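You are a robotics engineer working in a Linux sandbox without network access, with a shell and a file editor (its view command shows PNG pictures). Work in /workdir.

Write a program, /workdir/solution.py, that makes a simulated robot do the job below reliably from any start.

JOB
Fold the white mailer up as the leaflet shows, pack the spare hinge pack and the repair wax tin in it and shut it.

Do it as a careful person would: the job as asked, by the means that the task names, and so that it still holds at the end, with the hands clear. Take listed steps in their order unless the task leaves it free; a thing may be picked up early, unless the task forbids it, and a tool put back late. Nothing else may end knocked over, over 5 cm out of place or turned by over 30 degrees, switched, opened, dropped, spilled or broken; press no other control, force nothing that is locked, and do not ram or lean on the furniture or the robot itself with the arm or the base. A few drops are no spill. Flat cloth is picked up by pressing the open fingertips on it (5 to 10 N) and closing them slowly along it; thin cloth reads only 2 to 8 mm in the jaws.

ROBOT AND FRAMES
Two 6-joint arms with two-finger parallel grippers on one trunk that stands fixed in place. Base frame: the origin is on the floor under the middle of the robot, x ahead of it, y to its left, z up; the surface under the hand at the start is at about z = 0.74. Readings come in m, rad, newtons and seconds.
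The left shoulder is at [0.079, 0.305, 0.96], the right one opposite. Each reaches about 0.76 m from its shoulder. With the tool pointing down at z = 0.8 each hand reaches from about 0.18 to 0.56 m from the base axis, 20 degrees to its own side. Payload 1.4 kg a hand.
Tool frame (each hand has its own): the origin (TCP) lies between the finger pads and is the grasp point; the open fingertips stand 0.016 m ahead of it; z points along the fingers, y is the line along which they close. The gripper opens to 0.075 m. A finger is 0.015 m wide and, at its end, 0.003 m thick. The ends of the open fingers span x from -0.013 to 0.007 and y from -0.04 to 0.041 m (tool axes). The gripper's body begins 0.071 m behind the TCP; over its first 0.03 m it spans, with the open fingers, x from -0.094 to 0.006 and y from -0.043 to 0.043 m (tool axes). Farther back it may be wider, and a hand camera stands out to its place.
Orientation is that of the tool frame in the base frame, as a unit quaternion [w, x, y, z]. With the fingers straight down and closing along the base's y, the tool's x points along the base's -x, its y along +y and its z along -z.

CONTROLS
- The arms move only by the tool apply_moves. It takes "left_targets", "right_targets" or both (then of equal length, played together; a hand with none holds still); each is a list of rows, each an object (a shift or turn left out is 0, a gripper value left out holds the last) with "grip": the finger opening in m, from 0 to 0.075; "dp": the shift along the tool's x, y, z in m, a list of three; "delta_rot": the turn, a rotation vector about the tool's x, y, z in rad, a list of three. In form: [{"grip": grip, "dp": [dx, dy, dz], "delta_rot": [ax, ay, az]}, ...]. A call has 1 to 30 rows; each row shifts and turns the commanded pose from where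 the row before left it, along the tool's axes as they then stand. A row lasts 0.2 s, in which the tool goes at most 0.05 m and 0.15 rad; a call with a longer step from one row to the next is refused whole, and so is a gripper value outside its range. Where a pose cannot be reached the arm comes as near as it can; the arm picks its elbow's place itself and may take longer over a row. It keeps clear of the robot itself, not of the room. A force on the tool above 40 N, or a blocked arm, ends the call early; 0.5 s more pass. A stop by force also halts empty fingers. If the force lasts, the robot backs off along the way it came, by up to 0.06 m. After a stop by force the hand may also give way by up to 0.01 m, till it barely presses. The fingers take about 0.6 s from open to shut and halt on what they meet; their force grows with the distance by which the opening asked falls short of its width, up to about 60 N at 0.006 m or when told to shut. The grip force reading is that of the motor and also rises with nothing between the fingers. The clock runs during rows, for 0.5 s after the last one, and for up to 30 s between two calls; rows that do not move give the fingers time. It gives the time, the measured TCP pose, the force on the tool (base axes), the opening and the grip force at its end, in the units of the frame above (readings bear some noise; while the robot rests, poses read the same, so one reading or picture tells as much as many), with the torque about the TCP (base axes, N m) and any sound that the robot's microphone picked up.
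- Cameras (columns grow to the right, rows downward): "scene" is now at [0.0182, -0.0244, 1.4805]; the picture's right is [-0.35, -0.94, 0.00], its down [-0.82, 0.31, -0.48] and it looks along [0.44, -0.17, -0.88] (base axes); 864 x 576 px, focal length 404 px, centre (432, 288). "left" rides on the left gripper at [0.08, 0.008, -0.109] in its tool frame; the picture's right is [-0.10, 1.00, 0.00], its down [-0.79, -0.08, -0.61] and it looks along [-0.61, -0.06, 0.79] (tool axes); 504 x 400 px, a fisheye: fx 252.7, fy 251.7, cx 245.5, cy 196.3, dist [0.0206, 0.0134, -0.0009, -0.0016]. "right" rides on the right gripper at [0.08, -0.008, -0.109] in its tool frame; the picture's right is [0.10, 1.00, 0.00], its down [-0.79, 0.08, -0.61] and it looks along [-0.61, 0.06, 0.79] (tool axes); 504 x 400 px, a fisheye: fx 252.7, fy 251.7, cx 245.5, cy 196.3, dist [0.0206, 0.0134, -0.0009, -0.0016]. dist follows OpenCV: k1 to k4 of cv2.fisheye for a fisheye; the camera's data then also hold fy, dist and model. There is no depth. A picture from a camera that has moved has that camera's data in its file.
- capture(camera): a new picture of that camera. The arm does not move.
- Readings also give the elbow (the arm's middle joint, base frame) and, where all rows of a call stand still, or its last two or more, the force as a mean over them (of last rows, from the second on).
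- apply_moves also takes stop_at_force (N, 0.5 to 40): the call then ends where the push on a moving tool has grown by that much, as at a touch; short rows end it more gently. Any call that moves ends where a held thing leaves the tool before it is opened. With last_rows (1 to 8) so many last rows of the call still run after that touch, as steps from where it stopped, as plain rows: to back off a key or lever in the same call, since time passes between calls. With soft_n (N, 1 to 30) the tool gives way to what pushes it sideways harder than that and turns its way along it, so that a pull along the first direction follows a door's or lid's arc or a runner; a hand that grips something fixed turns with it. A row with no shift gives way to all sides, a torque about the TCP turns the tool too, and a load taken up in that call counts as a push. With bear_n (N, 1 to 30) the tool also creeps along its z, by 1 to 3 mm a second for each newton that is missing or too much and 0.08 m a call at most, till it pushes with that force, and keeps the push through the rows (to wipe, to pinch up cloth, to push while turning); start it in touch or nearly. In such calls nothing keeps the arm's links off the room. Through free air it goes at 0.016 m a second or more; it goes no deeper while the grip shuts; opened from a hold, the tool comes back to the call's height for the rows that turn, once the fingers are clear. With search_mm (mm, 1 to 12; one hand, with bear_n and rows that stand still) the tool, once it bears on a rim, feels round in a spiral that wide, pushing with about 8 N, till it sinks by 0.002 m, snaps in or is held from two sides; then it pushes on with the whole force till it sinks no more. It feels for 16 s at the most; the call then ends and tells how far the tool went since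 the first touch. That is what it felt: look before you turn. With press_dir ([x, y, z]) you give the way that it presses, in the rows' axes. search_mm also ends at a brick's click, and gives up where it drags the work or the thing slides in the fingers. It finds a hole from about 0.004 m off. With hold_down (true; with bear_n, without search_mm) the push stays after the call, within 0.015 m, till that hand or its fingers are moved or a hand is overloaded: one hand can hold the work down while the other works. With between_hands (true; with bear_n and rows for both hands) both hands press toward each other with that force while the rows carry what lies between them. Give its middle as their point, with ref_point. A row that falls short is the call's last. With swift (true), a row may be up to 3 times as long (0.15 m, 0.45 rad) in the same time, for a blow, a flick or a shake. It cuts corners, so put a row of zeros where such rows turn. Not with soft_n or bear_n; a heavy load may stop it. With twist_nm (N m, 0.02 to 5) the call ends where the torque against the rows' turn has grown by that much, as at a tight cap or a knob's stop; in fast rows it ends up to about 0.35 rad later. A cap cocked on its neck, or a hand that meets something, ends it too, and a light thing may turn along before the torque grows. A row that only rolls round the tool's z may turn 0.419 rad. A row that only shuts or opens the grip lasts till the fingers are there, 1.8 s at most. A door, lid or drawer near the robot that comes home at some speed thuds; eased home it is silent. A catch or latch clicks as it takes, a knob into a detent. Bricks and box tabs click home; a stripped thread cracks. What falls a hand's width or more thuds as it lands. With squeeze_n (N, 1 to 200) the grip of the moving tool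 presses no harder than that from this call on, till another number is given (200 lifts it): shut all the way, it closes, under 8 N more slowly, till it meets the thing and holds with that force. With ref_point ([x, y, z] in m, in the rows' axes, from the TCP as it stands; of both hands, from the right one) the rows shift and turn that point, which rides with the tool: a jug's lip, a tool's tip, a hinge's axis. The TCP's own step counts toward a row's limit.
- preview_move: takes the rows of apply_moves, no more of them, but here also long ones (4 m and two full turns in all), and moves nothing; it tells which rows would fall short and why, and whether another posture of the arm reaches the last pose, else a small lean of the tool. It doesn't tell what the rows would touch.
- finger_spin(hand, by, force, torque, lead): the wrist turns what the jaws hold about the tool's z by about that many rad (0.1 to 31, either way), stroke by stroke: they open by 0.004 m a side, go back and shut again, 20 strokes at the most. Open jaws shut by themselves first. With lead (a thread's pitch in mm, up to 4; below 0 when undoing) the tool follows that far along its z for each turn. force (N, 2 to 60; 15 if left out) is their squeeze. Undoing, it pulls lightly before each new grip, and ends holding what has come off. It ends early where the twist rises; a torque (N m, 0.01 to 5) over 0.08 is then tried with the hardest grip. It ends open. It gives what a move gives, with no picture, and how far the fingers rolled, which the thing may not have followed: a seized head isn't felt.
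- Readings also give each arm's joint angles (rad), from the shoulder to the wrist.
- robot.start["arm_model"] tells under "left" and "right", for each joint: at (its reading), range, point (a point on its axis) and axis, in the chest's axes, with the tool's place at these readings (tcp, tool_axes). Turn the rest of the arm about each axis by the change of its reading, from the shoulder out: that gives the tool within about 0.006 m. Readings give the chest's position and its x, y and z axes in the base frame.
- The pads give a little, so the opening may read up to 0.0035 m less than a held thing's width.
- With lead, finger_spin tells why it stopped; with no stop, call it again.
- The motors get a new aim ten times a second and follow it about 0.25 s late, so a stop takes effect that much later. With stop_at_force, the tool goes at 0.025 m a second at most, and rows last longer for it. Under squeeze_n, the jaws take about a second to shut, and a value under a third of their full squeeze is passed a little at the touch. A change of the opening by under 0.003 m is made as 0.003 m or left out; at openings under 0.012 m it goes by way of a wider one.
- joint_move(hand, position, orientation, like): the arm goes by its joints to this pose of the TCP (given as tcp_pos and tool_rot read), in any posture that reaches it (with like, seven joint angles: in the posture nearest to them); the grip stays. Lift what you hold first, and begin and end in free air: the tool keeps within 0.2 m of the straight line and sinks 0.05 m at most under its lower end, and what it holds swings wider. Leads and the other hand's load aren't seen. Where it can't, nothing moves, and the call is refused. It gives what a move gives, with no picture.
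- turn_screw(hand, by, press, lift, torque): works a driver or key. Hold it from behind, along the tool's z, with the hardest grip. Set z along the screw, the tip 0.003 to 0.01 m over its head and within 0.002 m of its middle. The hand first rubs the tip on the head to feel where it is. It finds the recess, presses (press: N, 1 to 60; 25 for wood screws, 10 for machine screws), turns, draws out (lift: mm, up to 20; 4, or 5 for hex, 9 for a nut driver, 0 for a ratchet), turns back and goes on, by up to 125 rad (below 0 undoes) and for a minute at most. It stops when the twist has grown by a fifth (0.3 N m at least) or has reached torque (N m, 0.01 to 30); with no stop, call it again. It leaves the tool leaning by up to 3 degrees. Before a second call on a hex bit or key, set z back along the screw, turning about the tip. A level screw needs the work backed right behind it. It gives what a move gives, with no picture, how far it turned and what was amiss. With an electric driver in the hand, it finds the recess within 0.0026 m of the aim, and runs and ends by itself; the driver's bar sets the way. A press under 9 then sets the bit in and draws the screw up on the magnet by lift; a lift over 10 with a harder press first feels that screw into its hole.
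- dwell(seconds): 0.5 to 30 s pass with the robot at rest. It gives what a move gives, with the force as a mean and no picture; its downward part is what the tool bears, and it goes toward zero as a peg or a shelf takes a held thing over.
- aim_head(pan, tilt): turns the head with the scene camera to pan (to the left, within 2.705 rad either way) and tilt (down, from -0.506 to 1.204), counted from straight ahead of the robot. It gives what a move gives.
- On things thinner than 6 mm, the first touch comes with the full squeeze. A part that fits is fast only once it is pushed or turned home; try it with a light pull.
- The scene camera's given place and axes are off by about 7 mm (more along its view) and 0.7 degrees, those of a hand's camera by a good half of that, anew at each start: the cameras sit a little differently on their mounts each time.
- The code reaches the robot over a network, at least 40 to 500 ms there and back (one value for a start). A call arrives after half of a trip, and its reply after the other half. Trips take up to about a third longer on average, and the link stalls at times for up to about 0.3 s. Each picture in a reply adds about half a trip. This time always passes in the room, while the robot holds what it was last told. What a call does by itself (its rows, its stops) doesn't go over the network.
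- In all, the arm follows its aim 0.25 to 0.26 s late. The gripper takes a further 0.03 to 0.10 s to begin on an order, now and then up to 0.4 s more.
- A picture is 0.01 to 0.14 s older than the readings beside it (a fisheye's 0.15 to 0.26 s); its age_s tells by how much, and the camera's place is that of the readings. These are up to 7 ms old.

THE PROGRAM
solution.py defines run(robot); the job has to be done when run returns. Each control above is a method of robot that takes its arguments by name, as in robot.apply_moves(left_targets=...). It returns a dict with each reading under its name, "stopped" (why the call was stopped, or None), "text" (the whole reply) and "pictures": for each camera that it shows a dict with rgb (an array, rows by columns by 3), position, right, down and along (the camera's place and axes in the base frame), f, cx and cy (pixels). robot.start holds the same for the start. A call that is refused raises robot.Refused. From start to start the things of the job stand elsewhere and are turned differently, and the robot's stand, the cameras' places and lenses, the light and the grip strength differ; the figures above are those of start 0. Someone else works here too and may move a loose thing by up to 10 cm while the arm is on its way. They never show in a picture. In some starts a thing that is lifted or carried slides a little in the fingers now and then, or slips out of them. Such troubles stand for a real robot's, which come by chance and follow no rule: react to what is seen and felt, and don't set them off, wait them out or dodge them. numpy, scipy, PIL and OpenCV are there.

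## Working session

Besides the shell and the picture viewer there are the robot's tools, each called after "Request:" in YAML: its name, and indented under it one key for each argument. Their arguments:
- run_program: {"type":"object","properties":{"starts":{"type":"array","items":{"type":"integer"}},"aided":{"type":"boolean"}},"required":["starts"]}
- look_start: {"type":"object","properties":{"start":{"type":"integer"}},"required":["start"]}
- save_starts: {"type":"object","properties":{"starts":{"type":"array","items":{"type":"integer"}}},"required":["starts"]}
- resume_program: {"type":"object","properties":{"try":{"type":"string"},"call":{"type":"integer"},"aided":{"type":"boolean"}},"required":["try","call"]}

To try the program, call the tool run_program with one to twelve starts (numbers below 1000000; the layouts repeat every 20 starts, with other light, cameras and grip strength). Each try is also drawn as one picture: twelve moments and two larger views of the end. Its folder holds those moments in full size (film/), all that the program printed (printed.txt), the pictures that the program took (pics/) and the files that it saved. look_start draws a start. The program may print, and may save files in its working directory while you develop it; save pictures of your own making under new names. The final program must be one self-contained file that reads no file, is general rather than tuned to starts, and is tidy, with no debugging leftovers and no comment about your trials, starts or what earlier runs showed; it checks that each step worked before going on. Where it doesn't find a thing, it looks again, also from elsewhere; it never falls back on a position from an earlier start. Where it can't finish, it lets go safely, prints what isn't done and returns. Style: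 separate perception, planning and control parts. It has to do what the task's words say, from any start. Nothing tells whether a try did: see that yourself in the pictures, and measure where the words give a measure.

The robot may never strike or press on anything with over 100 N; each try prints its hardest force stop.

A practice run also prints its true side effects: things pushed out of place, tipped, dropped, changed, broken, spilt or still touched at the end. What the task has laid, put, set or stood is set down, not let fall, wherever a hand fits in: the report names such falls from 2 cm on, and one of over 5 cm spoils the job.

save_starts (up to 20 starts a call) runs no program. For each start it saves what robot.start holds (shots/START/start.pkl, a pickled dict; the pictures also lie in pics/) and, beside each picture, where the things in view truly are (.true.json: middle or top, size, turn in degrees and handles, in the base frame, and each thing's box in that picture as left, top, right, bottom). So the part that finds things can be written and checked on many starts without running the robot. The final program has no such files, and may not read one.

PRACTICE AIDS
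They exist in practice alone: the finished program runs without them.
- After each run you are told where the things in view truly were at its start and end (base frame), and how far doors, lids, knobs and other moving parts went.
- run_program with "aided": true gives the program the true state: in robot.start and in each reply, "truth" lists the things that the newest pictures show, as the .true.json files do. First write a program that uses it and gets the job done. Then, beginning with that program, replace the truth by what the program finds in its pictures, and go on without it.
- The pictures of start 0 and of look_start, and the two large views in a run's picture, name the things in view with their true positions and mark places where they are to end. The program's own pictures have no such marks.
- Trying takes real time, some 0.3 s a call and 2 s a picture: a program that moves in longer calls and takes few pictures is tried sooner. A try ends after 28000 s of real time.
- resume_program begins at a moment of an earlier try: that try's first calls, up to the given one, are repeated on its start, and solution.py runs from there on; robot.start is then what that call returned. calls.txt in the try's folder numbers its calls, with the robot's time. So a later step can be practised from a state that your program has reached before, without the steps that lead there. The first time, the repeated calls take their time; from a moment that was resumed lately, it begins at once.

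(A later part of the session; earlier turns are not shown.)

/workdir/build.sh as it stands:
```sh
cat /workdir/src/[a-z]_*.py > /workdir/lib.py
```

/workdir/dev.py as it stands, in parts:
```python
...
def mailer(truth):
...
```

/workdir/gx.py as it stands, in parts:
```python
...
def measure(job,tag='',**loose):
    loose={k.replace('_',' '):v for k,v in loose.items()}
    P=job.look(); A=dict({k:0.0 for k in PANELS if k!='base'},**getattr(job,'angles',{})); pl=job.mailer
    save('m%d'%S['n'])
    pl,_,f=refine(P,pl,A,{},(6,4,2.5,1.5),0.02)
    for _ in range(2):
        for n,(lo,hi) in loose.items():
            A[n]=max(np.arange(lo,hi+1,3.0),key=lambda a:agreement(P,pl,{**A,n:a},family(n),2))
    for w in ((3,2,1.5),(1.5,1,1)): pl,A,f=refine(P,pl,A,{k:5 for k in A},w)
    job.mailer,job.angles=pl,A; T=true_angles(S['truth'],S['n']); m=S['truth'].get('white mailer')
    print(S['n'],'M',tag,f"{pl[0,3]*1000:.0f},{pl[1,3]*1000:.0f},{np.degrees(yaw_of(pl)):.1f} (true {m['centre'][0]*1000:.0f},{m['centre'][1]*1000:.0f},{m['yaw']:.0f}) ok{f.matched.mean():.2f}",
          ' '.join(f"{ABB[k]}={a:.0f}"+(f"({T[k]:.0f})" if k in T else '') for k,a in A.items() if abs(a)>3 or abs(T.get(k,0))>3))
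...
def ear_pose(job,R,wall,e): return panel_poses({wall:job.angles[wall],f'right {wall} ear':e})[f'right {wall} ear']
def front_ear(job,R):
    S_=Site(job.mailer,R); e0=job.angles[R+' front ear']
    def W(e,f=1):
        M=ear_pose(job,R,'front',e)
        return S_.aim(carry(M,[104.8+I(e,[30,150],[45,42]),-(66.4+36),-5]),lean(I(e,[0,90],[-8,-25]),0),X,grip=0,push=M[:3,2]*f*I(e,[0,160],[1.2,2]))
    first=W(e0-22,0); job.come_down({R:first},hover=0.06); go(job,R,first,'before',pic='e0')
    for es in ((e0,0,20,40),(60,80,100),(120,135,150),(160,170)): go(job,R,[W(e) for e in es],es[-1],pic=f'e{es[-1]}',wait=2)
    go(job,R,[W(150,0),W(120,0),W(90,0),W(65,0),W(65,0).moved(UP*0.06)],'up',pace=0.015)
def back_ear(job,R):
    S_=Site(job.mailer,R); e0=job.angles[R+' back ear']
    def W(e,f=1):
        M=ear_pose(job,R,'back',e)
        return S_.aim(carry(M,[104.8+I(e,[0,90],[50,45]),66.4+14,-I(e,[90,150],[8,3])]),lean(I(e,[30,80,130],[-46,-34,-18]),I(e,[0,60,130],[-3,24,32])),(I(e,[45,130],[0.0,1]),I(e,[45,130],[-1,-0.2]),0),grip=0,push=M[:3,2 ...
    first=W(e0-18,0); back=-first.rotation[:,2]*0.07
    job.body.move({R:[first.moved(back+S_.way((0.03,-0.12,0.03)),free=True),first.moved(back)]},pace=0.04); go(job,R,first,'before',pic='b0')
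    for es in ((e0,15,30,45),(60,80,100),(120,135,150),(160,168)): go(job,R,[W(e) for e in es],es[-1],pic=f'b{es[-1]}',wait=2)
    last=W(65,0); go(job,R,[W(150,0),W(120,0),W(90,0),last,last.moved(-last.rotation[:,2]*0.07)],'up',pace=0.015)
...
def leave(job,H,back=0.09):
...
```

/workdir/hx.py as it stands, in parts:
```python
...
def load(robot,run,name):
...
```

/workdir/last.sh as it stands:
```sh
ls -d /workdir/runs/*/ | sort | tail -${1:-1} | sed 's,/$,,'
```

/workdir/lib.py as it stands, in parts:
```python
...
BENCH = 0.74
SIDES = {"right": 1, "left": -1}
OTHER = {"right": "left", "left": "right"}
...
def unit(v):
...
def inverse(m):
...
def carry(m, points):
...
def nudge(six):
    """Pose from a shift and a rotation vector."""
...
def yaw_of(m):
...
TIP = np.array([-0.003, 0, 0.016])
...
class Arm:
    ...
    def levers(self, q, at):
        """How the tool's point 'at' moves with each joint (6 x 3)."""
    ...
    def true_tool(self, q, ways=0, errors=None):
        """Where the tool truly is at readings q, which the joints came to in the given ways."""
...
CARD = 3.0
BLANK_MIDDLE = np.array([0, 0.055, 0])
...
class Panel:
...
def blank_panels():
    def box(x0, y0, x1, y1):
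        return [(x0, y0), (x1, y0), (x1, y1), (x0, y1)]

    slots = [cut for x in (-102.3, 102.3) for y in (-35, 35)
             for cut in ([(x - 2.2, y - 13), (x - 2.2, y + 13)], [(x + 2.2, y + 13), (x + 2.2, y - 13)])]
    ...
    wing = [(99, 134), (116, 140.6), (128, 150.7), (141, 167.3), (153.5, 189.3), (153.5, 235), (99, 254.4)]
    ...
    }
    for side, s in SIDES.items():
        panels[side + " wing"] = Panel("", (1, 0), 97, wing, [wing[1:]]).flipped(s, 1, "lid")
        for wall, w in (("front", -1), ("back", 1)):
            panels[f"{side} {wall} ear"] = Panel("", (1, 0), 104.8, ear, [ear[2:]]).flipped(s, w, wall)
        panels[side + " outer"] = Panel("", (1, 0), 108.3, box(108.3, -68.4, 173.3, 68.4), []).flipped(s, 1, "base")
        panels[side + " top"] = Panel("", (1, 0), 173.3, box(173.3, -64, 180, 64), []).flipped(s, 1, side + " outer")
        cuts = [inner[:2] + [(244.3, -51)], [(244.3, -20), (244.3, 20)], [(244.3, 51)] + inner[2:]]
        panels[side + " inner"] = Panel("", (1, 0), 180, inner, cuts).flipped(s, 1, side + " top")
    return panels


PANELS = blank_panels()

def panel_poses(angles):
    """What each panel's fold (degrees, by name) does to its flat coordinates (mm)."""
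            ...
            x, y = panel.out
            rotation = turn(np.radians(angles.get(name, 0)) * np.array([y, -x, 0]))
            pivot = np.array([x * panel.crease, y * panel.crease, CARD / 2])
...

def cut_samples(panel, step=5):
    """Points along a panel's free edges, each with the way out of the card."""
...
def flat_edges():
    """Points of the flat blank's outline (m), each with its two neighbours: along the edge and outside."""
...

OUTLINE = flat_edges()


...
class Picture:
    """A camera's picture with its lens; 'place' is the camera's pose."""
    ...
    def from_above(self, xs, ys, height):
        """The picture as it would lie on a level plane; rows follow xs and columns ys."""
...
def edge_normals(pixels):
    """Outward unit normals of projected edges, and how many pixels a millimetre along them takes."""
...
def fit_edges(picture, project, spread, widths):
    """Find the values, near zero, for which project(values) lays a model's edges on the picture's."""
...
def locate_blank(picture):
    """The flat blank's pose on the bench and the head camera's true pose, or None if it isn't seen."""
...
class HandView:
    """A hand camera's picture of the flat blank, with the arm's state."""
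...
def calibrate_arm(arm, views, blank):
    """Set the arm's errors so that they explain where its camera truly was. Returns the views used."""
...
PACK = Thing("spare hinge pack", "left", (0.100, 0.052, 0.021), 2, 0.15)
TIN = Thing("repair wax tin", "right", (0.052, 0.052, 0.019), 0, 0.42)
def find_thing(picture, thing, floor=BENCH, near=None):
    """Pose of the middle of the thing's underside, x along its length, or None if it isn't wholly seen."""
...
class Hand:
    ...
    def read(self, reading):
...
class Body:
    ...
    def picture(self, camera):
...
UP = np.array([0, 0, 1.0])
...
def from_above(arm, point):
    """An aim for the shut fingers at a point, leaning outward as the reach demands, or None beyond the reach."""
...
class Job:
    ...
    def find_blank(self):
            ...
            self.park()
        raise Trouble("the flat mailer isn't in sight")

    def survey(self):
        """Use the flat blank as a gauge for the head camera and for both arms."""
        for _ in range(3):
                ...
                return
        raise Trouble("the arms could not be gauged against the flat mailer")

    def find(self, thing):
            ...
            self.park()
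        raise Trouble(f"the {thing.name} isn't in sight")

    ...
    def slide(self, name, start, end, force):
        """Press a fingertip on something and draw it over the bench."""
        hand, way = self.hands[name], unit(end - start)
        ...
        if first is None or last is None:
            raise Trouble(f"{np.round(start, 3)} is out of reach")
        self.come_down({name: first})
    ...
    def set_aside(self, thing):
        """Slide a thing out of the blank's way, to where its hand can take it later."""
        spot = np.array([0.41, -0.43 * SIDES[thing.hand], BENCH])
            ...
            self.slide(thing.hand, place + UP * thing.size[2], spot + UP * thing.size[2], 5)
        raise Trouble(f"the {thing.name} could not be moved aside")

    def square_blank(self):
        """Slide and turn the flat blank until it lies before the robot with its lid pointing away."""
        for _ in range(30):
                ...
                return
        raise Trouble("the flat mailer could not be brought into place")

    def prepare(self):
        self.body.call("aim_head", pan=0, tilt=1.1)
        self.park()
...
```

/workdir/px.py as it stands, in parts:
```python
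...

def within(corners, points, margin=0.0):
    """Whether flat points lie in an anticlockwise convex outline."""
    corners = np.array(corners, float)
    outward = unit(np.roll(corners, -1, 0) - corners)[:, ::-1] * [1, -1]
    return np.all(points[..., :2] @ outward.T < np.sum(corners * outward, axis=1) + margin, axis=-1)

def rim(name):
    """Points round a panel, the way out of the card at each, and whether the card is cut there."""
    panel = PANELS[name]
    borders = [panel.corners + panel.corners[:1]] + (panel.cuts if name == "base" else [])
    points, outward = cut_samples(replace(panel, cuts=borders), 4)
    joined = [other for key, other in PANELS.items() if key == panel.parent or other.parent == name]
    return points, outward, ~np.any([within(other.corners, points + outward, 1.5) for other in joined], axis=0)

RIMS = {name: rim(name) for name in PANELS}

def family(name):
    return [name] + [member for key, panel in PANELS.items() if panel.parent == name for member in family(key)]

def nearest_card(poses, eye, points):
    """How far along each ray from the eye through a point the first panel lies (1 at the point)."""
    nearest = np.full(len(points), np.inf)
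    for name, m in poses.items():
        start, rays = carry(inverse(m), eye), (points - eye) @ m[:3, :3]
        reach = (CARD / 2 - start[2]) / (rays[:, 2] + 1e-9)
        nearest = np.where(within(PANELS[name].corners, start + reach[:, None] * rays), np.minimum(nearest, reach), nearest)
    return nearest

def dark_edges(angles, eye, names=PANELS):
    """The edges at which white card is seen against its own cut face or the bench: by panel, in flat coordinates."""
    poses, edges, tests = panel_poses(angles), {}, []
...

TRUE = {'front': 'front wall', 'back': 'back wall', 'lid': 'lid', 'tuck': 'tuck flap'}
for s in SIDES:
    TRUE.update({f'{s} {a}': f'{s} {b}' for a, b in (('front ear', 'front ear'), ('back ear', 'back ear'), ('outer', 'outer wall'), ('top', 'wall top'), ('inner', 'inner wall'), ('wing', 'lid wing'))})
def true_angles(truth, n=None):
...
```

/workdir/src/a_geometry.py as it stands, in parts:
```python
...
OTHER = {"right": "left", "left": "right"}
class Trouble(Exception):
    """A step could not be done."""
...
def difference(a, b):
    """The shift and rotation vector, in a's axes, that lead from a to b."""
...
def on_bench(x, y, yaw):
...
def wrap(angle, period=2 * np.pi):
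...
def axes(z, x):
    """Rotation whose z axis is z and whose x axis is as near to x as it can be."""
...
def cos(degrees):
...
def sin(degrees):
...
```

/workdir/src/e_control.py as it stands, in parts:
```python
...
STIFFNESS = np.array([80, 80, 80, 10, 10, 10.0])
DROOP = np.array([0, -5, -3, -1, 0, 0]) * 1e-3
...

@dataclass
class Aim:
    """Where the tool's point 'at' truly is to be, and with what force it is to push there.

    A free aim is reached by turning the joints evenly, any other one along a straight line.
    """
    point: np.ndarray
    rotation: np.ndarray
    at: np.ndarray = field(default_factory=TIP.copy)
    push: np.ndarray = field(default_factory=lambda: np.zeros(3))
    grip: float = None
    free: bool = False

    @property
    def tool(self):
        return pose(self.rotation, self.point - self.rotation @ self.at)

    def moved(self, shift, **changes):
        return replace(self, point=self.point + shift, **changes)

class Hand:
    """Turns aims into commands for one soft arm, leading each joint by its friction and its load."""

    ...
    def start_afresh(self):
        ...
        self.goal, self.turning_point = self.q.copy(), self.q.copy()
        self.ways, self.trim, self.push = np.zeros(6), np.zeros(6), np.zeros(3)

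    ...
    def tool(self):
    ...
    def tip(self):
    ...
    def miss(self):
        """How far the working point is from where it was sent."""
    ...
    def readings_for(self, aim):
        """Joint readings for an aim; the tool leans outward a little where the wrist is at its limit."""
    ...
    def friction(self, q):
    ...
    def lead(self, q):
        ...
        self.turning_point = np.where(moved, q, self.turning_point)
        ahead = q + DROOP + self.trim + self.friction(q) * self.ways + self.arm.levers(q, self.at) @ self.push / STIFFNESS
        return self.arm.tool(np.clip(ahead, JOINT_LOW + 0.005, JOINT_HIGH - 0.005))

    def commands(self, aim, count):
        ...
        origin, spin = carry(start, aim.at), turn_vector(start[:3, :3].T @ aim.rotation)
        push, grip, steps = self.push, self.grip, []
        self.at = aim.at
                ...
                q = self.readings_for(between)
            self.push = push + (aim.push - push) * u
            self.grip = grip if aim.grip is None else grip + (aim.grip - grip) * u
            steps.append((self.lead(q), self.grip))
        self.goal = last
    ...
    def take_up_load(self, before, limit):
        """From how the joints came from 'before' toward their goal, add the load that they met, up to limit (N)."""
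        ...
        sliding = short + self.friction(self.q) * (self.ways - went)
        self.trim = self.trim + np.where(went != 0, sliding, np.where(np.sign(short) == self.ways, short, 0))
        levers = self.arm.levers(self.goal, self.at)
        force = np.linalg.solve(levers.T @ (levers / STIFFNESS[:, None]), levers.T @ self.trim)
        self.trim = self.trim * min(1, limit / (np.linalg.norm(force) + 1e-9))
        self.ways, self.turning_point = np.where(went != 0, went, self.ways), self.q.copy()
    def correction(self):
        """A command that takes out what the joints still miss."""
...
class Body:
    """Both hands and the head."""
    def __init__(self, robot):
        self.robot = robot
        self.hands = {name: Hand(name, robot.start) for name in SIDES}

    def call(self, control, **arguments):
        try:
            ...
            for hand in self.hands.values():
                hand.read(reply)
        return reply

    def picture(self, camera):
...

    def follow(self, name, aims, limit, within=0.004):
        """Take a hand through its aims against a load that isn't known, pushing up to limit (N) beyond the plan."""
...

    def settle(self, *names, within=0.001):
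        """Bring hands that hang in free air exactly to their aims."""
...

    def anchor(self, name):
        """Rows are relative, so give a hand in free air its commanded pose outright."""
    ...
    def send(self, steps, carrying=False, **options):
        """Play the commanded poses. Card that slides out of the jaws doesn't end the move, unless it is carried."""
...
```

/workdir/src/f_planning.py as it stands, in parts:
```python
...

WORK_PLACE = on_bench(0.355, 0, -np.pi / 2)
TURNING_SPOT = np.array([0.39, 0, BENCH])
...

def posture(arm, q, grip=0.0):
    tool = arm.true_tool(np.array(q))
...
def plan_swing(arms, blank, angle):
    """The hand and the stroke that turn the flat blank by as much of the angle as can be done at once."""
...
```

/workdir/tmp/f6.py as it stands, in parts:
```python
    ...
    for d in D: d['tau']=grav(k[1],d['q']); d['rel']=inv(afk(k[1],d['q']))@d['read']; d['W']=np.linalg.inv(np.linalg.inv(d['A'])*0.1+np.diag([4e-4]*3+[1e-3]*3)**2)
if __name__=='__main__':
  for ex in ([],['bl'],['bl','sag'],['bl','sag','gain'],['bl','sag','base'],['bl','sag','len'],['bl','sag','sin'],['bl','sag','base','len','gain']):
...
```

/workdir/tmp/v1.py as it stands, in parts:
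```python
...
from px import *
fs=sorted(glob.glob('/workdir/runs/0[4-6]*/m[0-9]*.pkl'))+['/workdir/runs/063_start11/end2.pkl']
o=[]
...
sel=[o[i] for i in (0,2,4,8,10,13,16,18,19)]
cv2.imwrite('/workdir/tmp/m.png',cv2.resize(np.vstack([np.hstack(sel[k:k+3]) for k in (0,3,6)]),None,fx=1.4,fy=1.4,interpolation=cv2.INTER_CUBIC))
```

```bash
cd /workdir && mkdir -p old && cp -r src old/src6 && cp lib.py old/lib6.py && python - <<'E'
import re
s=open('src/c_mailer.py').read()
s=s.replace('side + " wing"','side + "_wing"').replace('f"{side} {wall} ear"','f"{side}_{wall}_ear"').replace('side + " outer"','side + "_outer"').replace('side + " top"','side + "_top"').replace('side + " inner"','side + "_inner"')
s=s.replace('def panel_poses(angles):','def panel_poses(folds):').replace('angles.get(name, 0)','folds.get(name, 0)')
s=s.replace('''OUTLINE = flat_edges()
''','''def within(corners, points, margin=0.0):
    """Whether flat points lie in an anticlockwise convex outline."""
    corners = np.array(corners, float)
    outward = unit(np.roll(corners, -1, 0) - corners)[:, ::-1] * [1, -1]
    return np.all(points[..., :2] @ outward.T < np.sum(corners * outward, axis=1) + margin, axis=-1)


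def rim(name):
    """Points round a panel, the way out of the card at each, and whether the card is cut there."""
    panel = PANELS[name]
    borders = [panel.corners + panel.corners[:1]] + (panel.cuts if name == "base" else [])
    points, outward = cut_samples(replace(panel, cuts=borders), 4)
    joined = [other for key, other in PANELS.items() if key == panel.parent or other.parent == name]
    return points, outward, ~np.any([within(other.corners, points + outward, 1.5) for other in joined], axis=0)


def nearest_card(poses, eye, points):
    """How far along each ray from the eye through a point the first panel lies (1 at the point)."""
    nearest = np.full(len(points), np.inf)
    for name, m in poses.items():
        start, rays = carry(inverse(m), eye), (points - eye) @ m[:3, :3]
        reach = (CARD / 2 - start[2]) / (rays[:, 2] + 1e-9)
        hit = within(PANELS[name].corners, start + reach[:, None] * rays)
        nearest = np.where(hit, np.minimum(nearest, reach), nearest)
    return nearest


OUTLINE = flat_edges()
RIMS = {name: rim(name) for name in PANELS}
''')
open('src/c_mailer.py','w').write(s)
E
cat > src/d_watch.py <<'E'
def whiteness(picture):
    """+1 where the picture has the hue of the card and -1 where it has that of the bench."""
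    def hue(rgb):
        return np.log((rgb[..., 2] + 8.0) / (rgb[..., 0] + 8.0))

    around = picture.from_above(np.arange(0.26, 0.66, 0.004), np.arange(-0.33, 0.33, 0.004), BENCH)
    bench, card = np.percentile(hue(around), [20, 92])
    return np.clip(3 * (gaussian_filter(hue(picture.rgb), 0.6) - (card + bench) / 2) / (card - bench), -1, 1)


def silhouette(picture, place, folds, scale=1):
    """The mailer's mask in the picture, enlarged by scale, and the part of the picture that it covers."""
    poses = panel_poses(folds)
    faces = [carry(poses[name], [(*corner, CARD / 2) for corner in panel.corners]) for name, panel in PANELS.items()]
    pixels = (picture.pixels(carry(place, np.vstack(faces) / 1000)) + 0.5) * scale - 0.5
    size = np.array(picture.blue.shape[::-1]) * scale
    low, high = (np.clip(corner, 0, size - 1).astype(int) for corner in (pixels.min(axis=0), pixels.max(axis=0) + 2))
    mask = np.zeros((high - low + 1)[::-1], np.uint8)
    for face in np.split(pixels - low, np.cumsum([len(face) for face in faces[:-1]])):
        cv2.fillConvexPoly(mask, np.round(face * 16).astype(np.int32), 1, shift=4)
    return mask, np.s_[low[1]:high[1] + 1, low[0]:high[0] + 1]


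def seen_edges(picture, place, folds):
    """Where white card is seen to end: by panel, points (flat mm) with their neighbours along and beside the edge.

    Also tells, for all of them in turn, whether the card's dark cut face shows there.
    """
    poses, eye = panel_poses(folds), carry(inverse(place), picture.place[:3, 3]) * 1000
    edges, tests = [], []
    for name, (points, outward, cut) in RIMS.items():
        view = unit(carry(inverse(poses[name]), eye) - points)
        points, along = points * [1, 1, view[0, 2] > 0], np.cross(UP, outward)
        beside = unit(np.cross(along, view)) * np.sign(view[0, 2])
        edges.append(np.stack([points, points + along, points + beside]))
        tests.append((carry(poses[name], points - outward + view), carry(poses[name], points + 5 * beside),
                      cut & (np.sum(view * outward, axis=1) > 0.35)))
    inside, outside, dark = map(np.concatenate, zip(*tests))
    hits = nearest_card(poses, eye, np.vstack([inside, outside])).reshape(2, -1)
    shown = (hits[0] > 1) & (dark | np.isinf(hits[1]))
    parts = np.split(shown, np.cumsum([edge.shape[1] for edge in edges]))
    return {name: edge[:, keep] for name, edge, keep in zip(RIMS, edges, parts)}, dark[shown]


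def edge_pixels(picture, place, folds, edges):
    poses = panel_poses(folds)
    return picture.pixels(carry(place, np.concatenate([carry(poses[n], flat) for n, flat in edges.items()], axis=1) / 1000))


def fit_mailer(picture, place, folds, names, widths):
    """The pose and the named folds, from near ones, that lay the mailer's edges on the picture's."""
    def state(v):
        return place @ nudge([v[0], v[1], 0, 0, 0, v[2]]), {**folds, **{n: folds[n] + a for n, a in zip(names, v[3:])}}

    edges, _ = seen_edges(picture, place, folds)
    fit = fit_edges(picture, lambda v: edge_pixels(picture, *state(v), edges), [0.01, 0.01, 0.06] + [5] * len(names), widths)
    return *state(fit.values), fit.matched.mean()


class Watch:
    """Follows the mailer through its folds in the head camera's pictures."""

    def __init__(self, picture, blank):
        self.blind = (whiteness(picture) > -0.3).astype(np.uint8)
        mask, part = silhouette(picture, blank, {})
        self.blind[part] &= 1 - cv2.dilate(mask, np.ones((7, 7)))

    def scores(self, picture):
        """Two measures of how well a state suits the picture: by the silhouette, and by the cut edges."""
        white = cv2.resize((whiteness(picture) * (1 - self.blind)).astype(np.float32), None, fx=3, fy=3)
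        ridge = 1 - picture.blue / cv2.morphologyEx(picture.blue, cv2.MORPH_CLOSE, np.ones((5, 5)))
        ridge = np.clip(cv2.dilate(gaussian_filter(ridge, 0.6), np.ones((2, 2))) / RIDGE, 0, 1)

        def covered(place, folds):
            mask, part = silhouette(picture, place, folds, 3)
            return np.sum(white[part] * mask) / 9

        def lined(place, folds):
            edges, dark = seen_edges(picture, place, folds)
            pixels = edge_pixels(picture, place, folds, edges)[:, dark]
            normals, scale = edge_normals(pixels)
            found = map_coordinates(ridge, (pixels[0] + 0.7 * normals + 0.5).T[::-1], order=1)
            return WEIGHT * 4 * scale @ (found - BIAS)

        return covered, lined

    def observe(self, picture, place, folds, loose, fixed=()):
        """The mailer's pose and folds, from the expected ones; loose gives the range of those that are in doubt."""
        covered, lined = self.scores(picture)
        folds, moves = dict(folds), np.vstack([np.zeros(6), np.diag([1, 1, 0, 0, 0, 6])[[0, 1, 5]]])
        for sweep in range(2):
            for step in (0.016, 0.008, 0.004, 0.002, 0.001):
                for _ in range(8):
                    best = max((place @ nudge(m * step) for m in np.vstack([moves, -moves[1:]])), key=lambda p: covered(p, folds))
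                    if np.array_equal(best, place):
                        break
                    place = best
            for name, (low, high) in loose.items():
                folds[name] = max(np.arange(low, high + 1, 3.0),
                                  key=lambda a: covered(place, {**folds, name: a}) + lined(place, {**folds, name: a}))
            place, folds, matched = fit_mailer(picture, place, folds, [n for n in folds if n not in fixed], (2, 1.5, 1, 1))
        return place, folds, matched


RIDGE, WEIGHT, BIAS = 0.2, 3, 0.4

E
sed -i 's/^SIDES = {/UP = np.array([0, 0, 1.0])\nSIDES = {/' src/a_geometry.py; sed -i '/^UP = np/d' src/f_planning.py; sh build.sh
cat > tmp/o1.py <<'E'
import sys,pickle,glob,time; sys.path.insert(0,'/workdir')
import lib
from lib import *
TRUE = {'front': 'front wall', 'back': 'back wall', 'lid': 'lid', 'tuck': 'tuck flap'}
for s in SIDES: TRUE.update({f'{s}_{a}': f'{s} {b}' for a, b in (('front_ear', 'front ear'), ('back_ear', 'back ear'), ('outer', 'outer wall'), ('top', 'wall top'), ('inner', 'inner wall'), ('wing', 'lid wing'))})
ABB={n:(''.join(w[0] for w in n.split('_')) if '_' in n else n[0].upper()) for n in PANELS}
def draw(P,place,folds,s=3,box=(280,130,590,370)):
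    im=cv2.resize(P.rgb[box[1]:box[3],box[0]:box[2],::-1].copy(),None,fx=s,fy=s,interpolation=cv2.INTER_CUBIC)
    e,dark=seen_edges(P,place,folds)
    for p,d in zip(edge_pixels(P,place,folds,e)[0],dark): cv2.circle(im,tuple(np.round((p-box[:2]+.5)*s-.5).astype(int)),1,(0,0,255) if d else (255,0,0),-1)
    return im
if __name__=='__main__':
  fs=sorted(glob.glob('/workdir/runs/0[4-6]*/m[0-9]*.pkl'))+['/workdir/runs/063_start11/end2.pkl']
  W=None; ims=[]
  for f in fs:
    d=pickle.load(open(f,'rb')); P=Picture(d); P.place=d['head']
    T={k:d['truth'][v]['now'] for k,v in TRUE.items() if v in d['truth']}
    if T['back']>100: T['back']=85
    if W is None:
        W=Watch.__new__(Watch); W.blind=(whiteness(P)>-0.3).astype(np.uint8); W.blind[175:345,290:570]=0
    A={k:T.get(k,0) for k in PANELS if k!='base'}
    fixed=[k for k in A if '_' in k and 'wing' not in k and A[k.split('_')[0]+'_outer']>80]
    loose={k:(-75,150) for k in A if 'ear' in k and k not in fixed}
    loose.update({k:(-10,130) for k in A if ('wing' in k or k=='tuck')})
    loose.update({k:(0,90) for k in A if 'outer' in k and k not in fixed})
    loose=dict(back=(10,110),front=(10,110),**loose)
    A0=dict(A,**{k:(0 if k not in('front','back') else 80) for k in loose})
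    t=time.time(); pl,A1,m=W.observe(P,d['mailer']@nudge([0.03,-0.03,0,0,0,0.1]),A0,loose,fixed); tr=d['truth']['white mailer']
    print(f.split('/')[-2][:3],f"{time.time()-t:.1f}s {pl[0,3]*1000-tr['centre'][0]*1000:.1f},{pl[1,3]*1000-tr['centre'][1]*1000:.1f},{np.degrees(yaw_of(pl))-tr['yaw']:.1f} m{m:.2f}",' '.join(f"{ABB[k]}={a:.0f}({A[k]:.0f})" for k,a in A1.items() if abs(a-A[k])>3))
    ims.append(draw(P,pl,A1,2))
  sel=[ims[i] for i in (0,4,8,13,18,19)]
  cv2.imwrite('/workdir/tmp/m.png',np.vstack([np.hstack(sel[k:k+3]) for k in (0,3)]))
E
python tmp/o1.py
```

```text
044 6.6s 2.2,4.4,-0.2 m0.88 
044 7.1s 2.7,4.3,0.3 m0.88 B=74(85)
045 6.8s 2.2,4.4,-0.2 m0.89 
045 6.3s 2.3,4.7,-0.7 m0.89 B=79(85)
045 6.6s 2.1,4.6,-0.2 m0.88 
046 6.7s 2.2,4.4,-0.2 m0.89 
046 6.2s 2.7,4.4,-0.3 m0.67 T=3(-0) lw=23(1) lbe=-15(-9) lo=31(0)
046 6.3s 2.6,4.1,0.2 m0.88 
047 6.8s 2.7,4.8,-0.2 m0.87 
051 6.7s 2.0,4.3,0.1 m0.88 B=85(92) lbe=100(91)
052 4.7s 2.7,3.9,-0.1 m0.88 lfe=99(95) lbe=102(91)
052 4.5s 2.3,4.0,-0.1 m0.87 lfe=135(95) lbe=102(91) lo=51(55)
053 2.5s 2.5,4.8,-0.2 m0.85 lw=4(1)
055 2.5s 2.5,4.8,-0.2 m0.90 lw=5(1)
058 2.5s 2.3,4.7,-0.2 m0.90 
060 2.5s -8.1,4.8,-0.3 m0.64 F=98(89) B=81(89) L=7(0)
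060 2.6s 3.1,4.6,-0.5 m0.86 T=-3(-0) rw=-3(1)
060 2.6s -2.9,11.0,12.5 m0.19 F=112(90) T=14(-0) rw=72(93) lw=8(93)
060 2.5s 3.1,4.3,-0.7 m0.64 B=100(89) T=2(45) rw=101(93) lw=104(93)
063 2.4s 2.9,4.1,-0.6 m0.85 T=84(98) rw=71(93) lw=65(93)
```

```bash
cd /workdir && python - <<'E'
s=open('src/e_control.py').read()
s=s.replace('''    A free aim is reached by turning the joints evenly, any other one along a straight line.
    """''','''    A free aim is reached by turning the joints evenly, any other one along a straight line.
    With 'effort' the hand pushes up to that much harder (N) where something holds it back.
    """''')
s=s.replace('''    free: bool = False

''','''    free: bool = False
    effort: float = 0

''',1)
s=s.replace('''class Hand:
''','''@dataclass
class Move:
    """A stretch of one hand's way, with what must be true at its end.

    pace is the longest step of one row; jaws is the range of the opening; slack is the greatest miss.
    """
    aims: list
    pace: float = 0.01
    wait: int = 1
    settle: bool = False
    squeeze: float = 200
    carrying: bool = False
    jaws: tuple = (-1, 1)
    slack: float = np.inf


class Hand:
''',1)
s=s.replace("self.ways, self.trim, self.push = np.zeros(6), np.zeros(6), np.zeros(3)","self.ways, self.trim, self.load, self.push = np.zeros(6), np.zeros(6), np.zeros(6), np.zeros(3)")
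s=s.replace('''        ahead = q + DROOP + self.trim + self.friction(q) * self.ways + self.arm.levers(q, self.at) @ self.push / STIFFNESS
''','''        pushing = self.load + self.arm.levers(q, self.at) @ self.push / STIFFNESS
        ahead = q + DROOP + self.trim + self.friction(q) * self.ways + pushing
''')
s=s.replace("push, grip, steps = self.push, self.grip, []","push, load, grip, steps = self.push, self.load, self.grip, []")
s=s.replace('''            self.push = push + (aim.push - push) * u
''','''            self.push = push + (aim.push - push) * u
            self.load = load if aim.effort else load * (1 - u)
''')
s=s.replace("self.trim = self.trim + np.where(went != 0, sliding","self.load = self.load + np.where(went != 0, sliding")
s=s.replace("levers.T @ self.trim)","levers.T @ self.load)").replace("self.trim = self.trim * min(1, limit","self.load = self.load * min(1, limit")
s=s.replace('''        self.hands = {name: Hand(name, robot.start) for name in SIDES}
''','''        self.hands = {name: Hand(name, robot.start) for name in SIDES}
        self.clicks = 0
''')
s=s.replace('''                hand.read(reply)
        return reply''','''                hand.read(reply)
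            self.clicks += sum(line.count("click") for line in re.findall(r"heard.*", reply["text"]))
        return reply''')
a=s.index("    def follow("); b=s.index("    def settle(")
s=s[:a]+'''    def play(self, name, moves):
        hand = self.hands[name]
        for move in moves:
            if move.aims[0].effort:
                for aim in move.aims:
                    self.labour(name, aim)
            else:
                self.move({name: move.aims}, move.pace, move.wait, carrying=move.carrying, squeeze_n=move.squeeze)
            if move.settle:
                self.settle(name)
            if not move.jaws[0] <= hand.width <= move.jaws[1]:
                raise Trouble(f"the {name} hand's jaws stand at {hand.width * 1000:.1f} mm")
            if np.linalg.norm(hand.miss()) > move.slack:
                raise Trouble(f"the {name} hand is held back by {np.linalg.norm(hand.miss()) * 1000:.0f} mm")

    def labour(self, name, aim):
        """Take a hand to its aim against a load that isn't known."""
        hand = self.hands[name]
        for _ in range(3):
            before = hand.q
            self.move({name: aim}, pace=0.008, wait=1)
            hand.take_up_load(before, aim.effort)
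            if np.linalg.norm(hand.miss()) < 0.004:
                break

    def settle(self, name):
        """Bring a hand that hangs in free air exactly to its aim."""
        hand = self.hands[name]
        for _ in range(3):
            if np.linalg.norm(hand.miss()) > 0.002:
                self.send({name: [hand.correction()] * 2})

'''+s[s.index("    def anchor("):]
open('src/e_control.py','w').write(s)

s=open('src/a_geometry.py').read()
s=s.replace('UP = np.array([0, 0, 1.0])\n','X, Y, UP = np.eye(3)\n')
open('src/a_geometry.py','w').write(s)

s=open('src/f_planning.py').read()
a=s.index("WORK_PLACE ="); b=s.index("def posture(")
s=s[:a]+'''BLANK_PLACE = on_bench(0.355, 0, -np.pi / 2)
BOX_PLACE = on_bench(0.39, 0, -np.pi / 2)
TURNING_SPOT = np.array([0.39, 0, BENCH])
GYRATION = 0.157
PARKED = (-0.9, 0, 1.9, 1.2, 1.57, 0)
READY = (0.4, 0, 1.9, 1.2, 1.57, 0)
LOOKOUTS = ((0.0, 0.9, 1.4, 1.3, 1.0, 1.1), (0.0, 0.3, 2.5, 0.1, 0.7, 1.7), (1.0, 0.9, 1.2, 1.3, 1.4, 0.5),
            (0.4, 0.5, 2.1, 1.1, 0.9, -1.7), (0.1, 0.8, 1.2, 1.0, 0.9, -1.3), (0.9, 0.3, 2.4, -0.1, 2.2, -1.0),
            (0.4, 0.1, 2.5, -0.2, 2.1, -0.2), (1.0, 0.7, 1.8, -0.1, 2.3, 1.4))
CARD_IN_JAWS = (0.0012, 0.005)
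ramp = np.interp


class Site:
    """One side of the mailer, for making aims in its frame (mm). The left side is mirrored into a right one."""

    def __init__(self, mailer, side="right", folds=None):
        self.mailer, self.side, self.mirror = mailer, side, np.array([SIDES[side], 1, 1])
        self.folds = {name.removeprefix(side + "_"): angle for name, angle in (folds or {}).items()}

    def panel(self, name, **folds):
        """A panel's pose, with some folds other than they are now."""
        def full(part):
            return part if part in PANELS else "right_" + part

        now = {part: angle for part, angle in self.folds.items() if not part.startswith(OTHER[self.side])}
        return panel_poses({full(part): angle for part, angle in {**now, **folds}.items()})[full(name)]

    def way(self, vector):
        return self.mailer[:3, :3] @ (self.mirror * vector)

    def shift(self, *millimetres):
        return self.way(millimetres) / 1000

    def point(self, millimetres):
        return self.mailer[:3, 3] + self.shift(*millimetres)

    def local(self, point):
        return carry(inverse(self.mailer), point) * self.mirror * 1000

    def aim(self, point, along, camera, push=(0, 0, 0), grip=0.0, finger=None, effort=0):
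        """The fingertips point 'along' with the camera toward 'camera'.

        With 'finger', the point is the inner edge of the open fingertip that lies that way.
        """
        rotation, at = axes(self.way(along), self.way(camera)), TIP.copy()
        if finger is not None:
            at[1] = np.sign(rotation[:, 1] @ self.way(finger)) * grip / 2
        return Aim(self.point(point), rotation, at, self.way(push), grip, effort=effort)

    def aim_on(self, panel, point, along, camera, **more):
        """An aim that is fixed to a panel."""
        return self.aim(carry(panel, point), panel[:3, :3] @ along, panel[:3, :3] @ camera, **more)


def lean(x=0, y=0):
    """Downward, and by these degrees toward +x and +y."""
    return unit([np.tan(np.radians(x)), np.tan(np.radians(y)), -1])


def degrees_between(first, last, step):
    return np.linspace(first, last, 1 + max(1, int(np.ceil(abs(last - first) / step))))


def arrive(aim, offset):
    """From free air, by way of a point at this offset, to just short of an aim."""
    loose = replace(aim, push=np.zeros(3), effort=0)
    return [Move([loose.moved(offset, free=True)], pace=0.04, wait=0),
            Move([loose.moved(unit(offset) * 0.008)], pace=0.012, settle=True)]


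def behind(aim, distance):
    return -aim.rotation[:, 2] * distance


def press(aim, force, offset):
    return arrive(aim, offset) + [Move([aim, aim.moved(0, push=-force * UP)], slack=0.02)]


'''+s[b:]
open('src/f_planning.py','w').write(s)
E
cat > src/f_plans.py <<'E'

# Holding the mailer down

def hold_flat(point, along, force, camera=(0.4, -1, 0)):
    return lambda site: press(site.aim((*point, CARD), along, camera), force, UP * 0.09)


def hold_floor(point, along):
    """A fingertip on the floor of the box, between its walls."""
    def plan(site):
        aim = site.aim((*point, CARD), along, -Y)
        return press(aim, 20, behind(aim, 0.1))
    return plan


def hold_side_wall(site):
    aim = site.aim((105.5, -12, 68), lean(-28, 22), -Y)
    return press(aim, 22, behind(aim, 0.06))


def hold_front_wall(site, target=None):
    """Pinch the front wall and stand it upright; with a target, first take the mailer there by it."""
    def on_wall(where, angle, grip=0.0, force=0):
        return where.aim(carry(where.panel("front", front=angle), (62, -108, CARD / 2)), lean(-25, 0), X, -force * UP, grip)

    now = site.folds["front"]
    around, upright = on_wall(site, now, 0.035), max(now, 89)
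    moves = arrive(around, UP * 0.06) + [Move([around, on_wall(site, now)], wait=3, jaws=CARD_IN_JAWS)]
    if target is not None:
        there = Site(target, site.side)
        moves += [Move([on_wall(where, now).moved(UP * 0.003) for where in (site, there)], pace=0.006, settle=True)]
        site = there
    return moves + [Move([on_wall(site, now), on_wall(site, upright, force=6)])]


# The front and back walls

def pry(site, crease, edge, y, top, tilts):
    """Press one open finger against a flat flap's cut edge and take the edge up along its arc."""
    def at(x, z, push=(0, 0, 0), angle=0):
        return site.aim((x, y, z), lean(-10, ramp(angle, [5, 35], tilts)), -Y, push, 0.07, X)

    def on_arc(angle, radius=edge - crease):
        out, up = X * cos(angle) + UP * sin(angle), UP * cos(angle) - X * sin(angle)
        x, _, z = out * radius
        return at(crease + x, 1 + z, 1.2 * up - out * ramp(angle, [22, 35, 60], [5, 3.5, 2]), angle)

    first, last = at(edge + 6, 0), replace(on_arc(top), push=np.zeros(3))
    arc = [on_arc(angle) for angle in (3, 6, 10, 15, 20, *degrees_between(30, top, 13))]
    return arrive(first, UP * 0.04) + [
        Move([first, first.moved(0, push=-2.5 * UP)], pace=0.005),
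        Move([at(edge, 0, (-5, 0, -2))], pace=0.004), Move([at(edge, 0.5, (-5, 0, 0))], pace=0.004),
        Move(arc, pace=0.008),
        Move([last.moved(site.shift(3, 0, 12)), last.moved(site.shift(55, 0, 6))], pace=0.012)]


def lift_wall(site, wall):
    """Raise the flat front or back wall a little, with its ear for a handle."""
    ear, way = wall + "_ear", {"front": -1, "back": 1}[wall]
    bend, slant, top, tilt = {"front": (60, 10, 40, -10), "back": (50, 15, 66, 0)}[wall]

    def on_ear(angle, x, grip=0.0, ear_angle=bend):
        panel = site.panel(ear, **{wall: angle, ear: ear_angle})
        return site.aim_on(panel, (x, 107 * way, CARD / 2), (-cos(slant), -sin(slant), 0), -Y, grip=grip)

    now = site.folds[wall]
    if site.folds[ear] < 25:
        moves = pry(site, 104.8, 168, 92 * way, 68, (tilt, tilt))
    else:
        moves = arrive(on_ear(now, 190, 0.05, 38), UP * 0.04)
    return moves + [
        Move([on_ear(now, 175, 0.05, 38), on_ear(now, 150, 0.04, 40), on_ear(now, 135, 0.03, 45), on_ear(now, 133, 0.012)]),
        Move([on_ear(now, 133)], wait=3, jaws=CARD_IN_JAWS),
        Move([on_ear(angle, 133) for angle in degrees_between(now, top, 13)], pace=0.008),
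        Move([on_ear(0.55 * top, 133), on_ear(0.5 * top, 133, 0.02, 45), on_ear(0.45 * top, 180, 0.04, 38),
              on_ear(0.45 * top, 200, 0.02, 50)], pace=0.008),
        *flatten_ear(site, wall, 0.43 * top, 35)[1:]]


def flatten_ear(site, wall, angle, bend):
    """Press an ear back in line with its wall, or it would stop the wall at upright."""
    ear, way = wall + "_ear", {"front": -1, "back": 1}[wall]

    def on_ear(ear_angle, force=0):
        point = carry(site.panel(ear, **{wall: angle, ear: ear_angle}), (148, 80 * way, CARD))
        return site.aim(point, lean(-25, min(8 * way, 0)), -Y, -force * UP)

    above = on_ear(bend).moved(UP * 0.03)
    return [Move([above.moved(UP * 0.03, free=True)], pace=0.04),
            Move([above, on_ear(bend), on_ear(15), on_ear(0, 1), on_ear(10).moved(UP * 0.03)], pace=0.012)]


def push_front_wall(site, top):
    """Get a fingertip under the raised front wall and fold it over to 'top', for it springs back."""
    def on_wall(angle, share=1.0, effort=0):
        panel = site.panel("front", front=angle)
        point = carry(panel, (-25, -ramp(angle, [15, 60], [129, 121]), ramp(angle, [15, 30, 60, 90], [-11, -10, -5, 0])))
        push = panel[:3, :3] @ [0, ramp(angle, [15, 45, 70], [4, 2.5, 0]), ramp(angle, [15, 30], [2.3, 4.5])]
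        return site.aim(point, lean(-22, 15), (1, -0.1, 0), push * share, 0.07, -Y, effort)

    start = max(15, site.folds["front"] - 8)
    first = on_wall(start, 0).moved(site.shift(0, -9, 0))
    return arrive(first, UP * 0.05) + [
        Move([first]), Move([on_wall(start)], pace=0.008),
        Move([on_wall(angle) for angle in degrees_between(start, 90, 13)[1:]], pace=0.008, slack=0.025),
        Move([on_wall(angle, effort=9) for angle in (102, 114, 126, 138, top - 6, top)]),
        Move([on_wall(130, 0.5), on_wall(100, 0), on_wall(70, 0), on_wall(70, 0).moved(UP * 0.03)])]


def push_back_wall(site, top):
    """Reach in behind the raised lid from the side and fold the back wall over to 'top'."""
    def on_wall(angle, share=1.0, aside=0, effort=0):
        panel, y = site.panel("back", back=angle), ramp(angle, [30, 80, 130], [222, 205, 128])
        point = carry(panel, (ramp(angle, [15, 30, 60, 130], [135, 130, 105, 85]) + aside, y,
                              ramp(angle, [30, 60, 120, 150], [-15, -20, -8, -3])))
        dip = ramp(angle, [30, 90, 150], [18, 25, 45])
        along = (-cos(dip), np.tan(np.radians(ramp(angle, [30, 75], [15, 0]))), -sin(dip))
        return site.aim(point, along, -Y, panel[:3, 2] * share * ramp(angle, [30, 60, 150], [0, 200, 280]) / (y - 66), effort=effort)

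    start = np.clip(site.folds["back"] - 6, 20, 65)
    over = [angle for angle in (95, 110, 122, 134, 144) if angle < top - 4] + [top]
    return [Move([on_wall(max(start, 30), 0, 80).moved(0, free=True)], pace=0.04, wait=0),
            Move([on_wall(start, 0, 50), on_wall(start, 0)], pace=0.012),
            Move([on_wall(angle) for angle in degrees_between(start, 80, 15)[1:]], pace=0.012, slack=0.03),
            Move([on_wall(angle, effort=9) for angle in over]),
            Move([on_wall(min(top, 130), 0.5), on_wall(min(top, 105), 0), on_wall(75, 0), on_wall(70, 0, 60)], pace=0.012)]


# The ears and the sides

def push_front_ear(site, top):
    def on_ear(angle, share=1):
        panel = site.panel("front_ear", front=max(site.folds["front"], 89), front_ear=angle)
        point = carry(panel, (ramp(angle, [30, 150], [150, 147]), -102.4, -5))
        return site.aim(point, lean(ramp(angle, [0, 90], [-8, -25]), 0), X, panel[:3, 2] * share * ramp(angle, [0, 160], [1.2, 2]))

    now = min(site.folds["front_ear"], 85)
    first = on_ear(now - 22, 0)
    return arrive(first, UP * 0.06) + [
        Move([first, *map(on_ear, degrees_between(now, 150, 18))], wait=2, slack=0.03),
        Move([on_ear(160), on_ear(top)], wait=2),
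        Move([on_ear(angle, 0) for angle in (150, 120, 90, 65)] + [on_ear(65, 0).moved(UP * 0.04)], pace=0.015)]


def push_back_ear(site, top):
    """The finger comes in under the lid's wing and pushes low, where it tilts the back wall least."""
    def on_ear(angle, share=1):
        panel = site.panel("back_ear", back_ear=angle)
        point = carry(panel, (ramp(angle, [0, 90], [155, 150]), 80.4, ramp(angle, [90, 150], [-8, -3])))
        along = lean(ramp(angle, [30, 80, 130], [-46, -34, -18]), ramp(angle, [0, 60, 130], [-3, 24, 32]))
        camera = (ramp(angle, [45, 130], [0, 1]), ramp(angle, [45, 130], [-1, -0.2]), 0)
        return site.aim(point, along, camera, panel[:3, 2] * share * ramp(angle, [0, 160], [1.2, 2]))

    now = min(site.folds["back_ear"], 85)
    first = on_ear(now - 18, 0)
    outside = first.moved(behind(first, 0.07))
    return [Move([outside.moved(site.shift(30, -120 * cos(max(now, 0)), 30), free=True), outside], pace=0.04, wait=0),
            Move([first], settle=True),
            Move([on_ear(angle) for angle in degrees_between(now, 150, 17)], wait=2, slack=0.03),
            Move([on_ear(160), on_ear(top)], wait=2),
            Move([on_ear(angle, 0) for angle in (150, 120, 90, 65)], pace=0.015)]


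def lift_side(site):
    return pry(site, 108.3, 244.3, 0, 50, (5, 22))


def roll_side(site):
    """Stand the raised side flap up and roll its inner wall over the ears, ending astride the wall."""
    def on_flap(outer, rolled=0, share=1, grip=0.07):
        top = min(0.9 * rolled, 95)
        panel = site.panel("inner", outer=outer, top=top, inner=rolled - top)
        point = carry(panel, (ramp(outer + rolled, [20, 60, 200, 240], [232, 226, 226, 236]), -5, ramp(rolled, [0, 70], [-6, 0])))
        if rolled >= 90:
            grip = min(grip, (ramp(rolled, [90, 108, 125, 180], [124, 116, 112, 111]) - point[0]) / 1000)
        push = (panel[:3, 2] * (ramp(rolled, [0, 80, 110, 150], [3, 3.5, 3, 0]) if rolled else 1.5)
                - X * ramp(rolled, [40, 80, 110, 130], [0, 1.5, 1.5, 0]))
        along = lean(ramp(outer + rolled, [20, 90, 150], [-40, -8, 0]), ramp(outer, [20, 60], [12, 28]))
        return site.aim(point, along, -Y, push * share, grip, -X)

    def rising(outer, share=1):
        return on_flap(outer, 0, share, ramp(outer, [45, 80], [0, 0.07]))

    start = min(site.folds["outer"] - 1, 70)
    first = rising(start, 0)
    outside = first.moved(site.shift(40, 0, 0))
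    return arrive(outside, UP * 0.06) + [
        Move([outside, first], pace=0.015),
        Move([rising(outer) for outer in degrees_between(start, 90, 13)[1:]]),
        *(Move([on_flap(90, rolled) for rolled in stretch], pace=0.008, slack=0.027)
          for stretch in ((15, 30, 45, 60, 75, 90), (105, 120), (135, 150))),
        *(Move([site.aim((110, -5, 15), lean(0, 28), -Y, grip=grip, finger=X)], pace=0.004) for grip in (0.03, 0.018)),
        *lock_side(site)[3:]]


def lock_side(site):
    """Pinch a rolled side lightly and draw it down, so that its tabs drop into their slots."""
    def astride(grip, z, force=0):
        return site.aim((105.3, -5, z), lean(0, 28), -Y, -force * UP, grip)

    return arrive(astride(0.03, 75), UP * 0.025) + [
        Move([astride(0.03, 17)], slack=0.02),
        Move([astride(0, 17)], wait=4, squeeze=12),
        Move([astride(0, 15, 18)], pace=0.005, wait=2, squeeze=12),
        Move([astride(0, 15)], squeeze=12), Move([astride(0.03, 15)], wait=2)]


def seat_side(site):
    aim = site.aim((104, -8, 70), lean(0, 14), X, grip=0.03)
    return press(aim, 20, behind(aim, 0.05))


# Packing

def grasp(arm, place, thing):
    """Open fingers low on both sides of a thing, leaning as they will in the box."""
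    out = unit((place[:3, 3] - arm.shoulder) * [1, 1, 0])
    way = out if thing is TIN else place[:3, 0] * np.sign(place[:3, 0] @ out)
    return Aim(place[:3, 3] + UP * 0.007 + way * 0.005, axes(way * sin(28) - UP * cos(28), -way), grip=0.075)


def put_in(site, around, thing):
    """Take a thing from the bench, past the lid's wing, and set it down on its side of the box."""
    def over(point, force=0, grip=0.0):
        return site.aim(point, lean(0, 28), -Y, -force * UP, grip)

    def holding(aims, **more):
        return Move(aims, squeeze=12, carrying=True, jaws=(thing.size[1] - 0.006, thing.size[1] + 0.004), **more)

    held = around.moved(0, grip=0.0)
    return [Move([around.moved(UP * 0.025)], pace=0.012, settle=True), Move([around], slack=0.008),
            holding([held], wait=5), holding([held.moved(UP * 0.025)], pace=0.012),
            holding([over((230, -20, 35)), over((190, -20, 98)), over((40, -10, 98)), over((40, 10, 85))], pace=0.02, settle=True),
            holding([over((40, 10, 20))], slack=0.015), holding([over((40, 10, 10), 2)], pace=0.005, slack=0.012),
            Move([over((40, 10, 10), grip=0.064)], wait=3), Move([over((40, 10, 40), grip=0.064)], pace=0.015)]


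# The lid

def push_wing(site, top):
    """One finger takes the wing round while the other comes to back the lid."""
    def on_wing(angle, share=1):
        lid, panel = site.panel("lid"), site.panel("wing", wing=angle)
        point = carry(panel, (ramp(angle, [0, 90], [144, 141]), 192, ramp(angle, [0, 70], [-6, 0])))
        before_lid = (point - carry(lid, (97, 192, 0))) @ lid[:3, 2]
        grip = ramp(angle, [20, 70], [0, 70]) if angle < 90 else min(70, before_lid + ramp(angle, [90, 110, 130], [16, 8, 2]))
        return site.aim(point, lid[:3, :3] @ [-cos(35), -sin(35), ramp(angle, [0, 60], [0.15, 0])], UP,
                        panel[:3, 2] * share * ramp(angle, [0, 110, 150], [2.5, 2, 0]), grip / 1000, -Y)

    now = min(site.folds["wing"], 85)
    first, last = on_wing(now - 15, 0), on_wing(80, 0)
    return [Move([first.moved(site.shift(90, -80 * cos(now), 30), free=True), first.moved(site.shift(60, 0, 20))], pace=0.03, wait=0),
            Move([first], pace=0.015, settle=True),
            Move([on_wing(angle) for angle in degrees_between(now, 105, 15)], pace=0.008, slack=0.03),
            Move([on_wing(angle) for angle in (120, 135, 150)], pace=0.008),
            Move([on_wing(160), on_wing(top)], pace=0.004, wait=2),
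            Move([on_wing(140, 0), on_wing(110, 0), last, last.moved(site.shift(40, -15, 20))], pace=0.015)]


def bend_tuck(site, top):
    """Pinch the tuck flap by its corner and turn it about its crease."""
    slant, now = 58, site.folds["tuck"]

    def on_tuck(angle, grip=0.0, short=0):
        point = (66 + short * sin(slant), 293 + short * cos(slant), CARD / 2)
        return site.aim_on(site.panel("tuck", tuck=angle), point, (-sin(slant), -cos(slant), 0), (-cos(slant), sin(slant), 0), grip=grip)

    rest = 0.55 * top
    return [Move([on_tuck(now, 0.05, 90).moved(0, free=True), on_tuck(now, 0.05, 20), on_tuck(now, 0.05)], pace=0.03, settle=True),
            Move([on_tuck(now)], wait=3, jaws=CARD_IN_JAWS),
            Move([on_tuck(angle) for angle in degrees_between(now, top, 15)], pace=0.008),
            Move([on_tuck(rest + 18), on_tuck(rest + 2), on_tuck(rest, 0.035), on_tuck(rest, 0.035, 40)], pace=0.012)]


def shut_lid(site):
    """The open fingers fork over lid and tuck flap, steer the flap in behind the front wall and press the lid home."""
    now = site.folds["tuck"]

    def fork(lid, tuck, tilt, off=0, effort=6):
        folds = dict(back=ramp(lid, [0, 15], [site.folds["back"], 91]), lid=lid, tuck=tuck)
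        panel, point = site.panel("lid", **folds), carry(site.panel("tuck", **folds), (-10, 303, -1 - off))
        across, slant = Y * cos(tilt) + UP * sin(tilt), ramp(lid, [0, 50], [32, 22])
        grip = min(72, (carry(panel, (0, 200, -1)) - point) @ panel[:3, 2] / (across @ panel[:3, 2])) if lid > 20 else 72
        push = (0, ramp(lid, [20, 45, 57], [-0.8, 1, 3]), ramp(lid, [0, 45], [-1.5, -2])) if effort else (0, 0, 0)
        return site.aim(point, np.cross(across, X) * cos(slant) - X * sin(slant), X, push, grip / 1000, -Y, effort)

    first = fork(0, now, 0, off=15, effort=0)
    way = ((5, now + 5, 0), (18, now + 10, 0), (32, now / 2 + 37, 0), (42, 66, 2), (48, 75, 7), (52, 86, 13),
           (54, 98, 20), (56, 110, 26), (60, 111, 27), (64, 111, 28), (68, 110, 28))
    return [Move([first.moved(site.shift(100, -20, 50), free=True), first.moved(UP * 0.03), first], pace=0.03),
            Move([fork(*step) for step in way], slack=0.012),
            *press_lid(site, 68)[2:]]


def press_lid(site, start):
    def on_lid(angle, force):
        point = carry(site.panel("lid", back=90, lid=angle), (-10, 232, -1))
        return site.aim(point, lean(-22, ramp(angle, [68, 78, 90], [20, 10, 5])), X, -force * UP, 0.072, Y)

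    return arrive(on_lid(start, 0), UP * 0.04) + [
        Move([on_lid(max(angle, start), force)], pace=0.006) for angle, force in ((start, 3), (78, 4), (90, 5), (92, 12), (92, 0))]


E
cat > src/g_job.py <<'E'
# ----------------------------------------------------------------------- job

class Job:
    def __init__(self, robot):
        self.body = Body(robot)
        self.hands = self.body.hands
        self.head = self.watch = self.mailer = None
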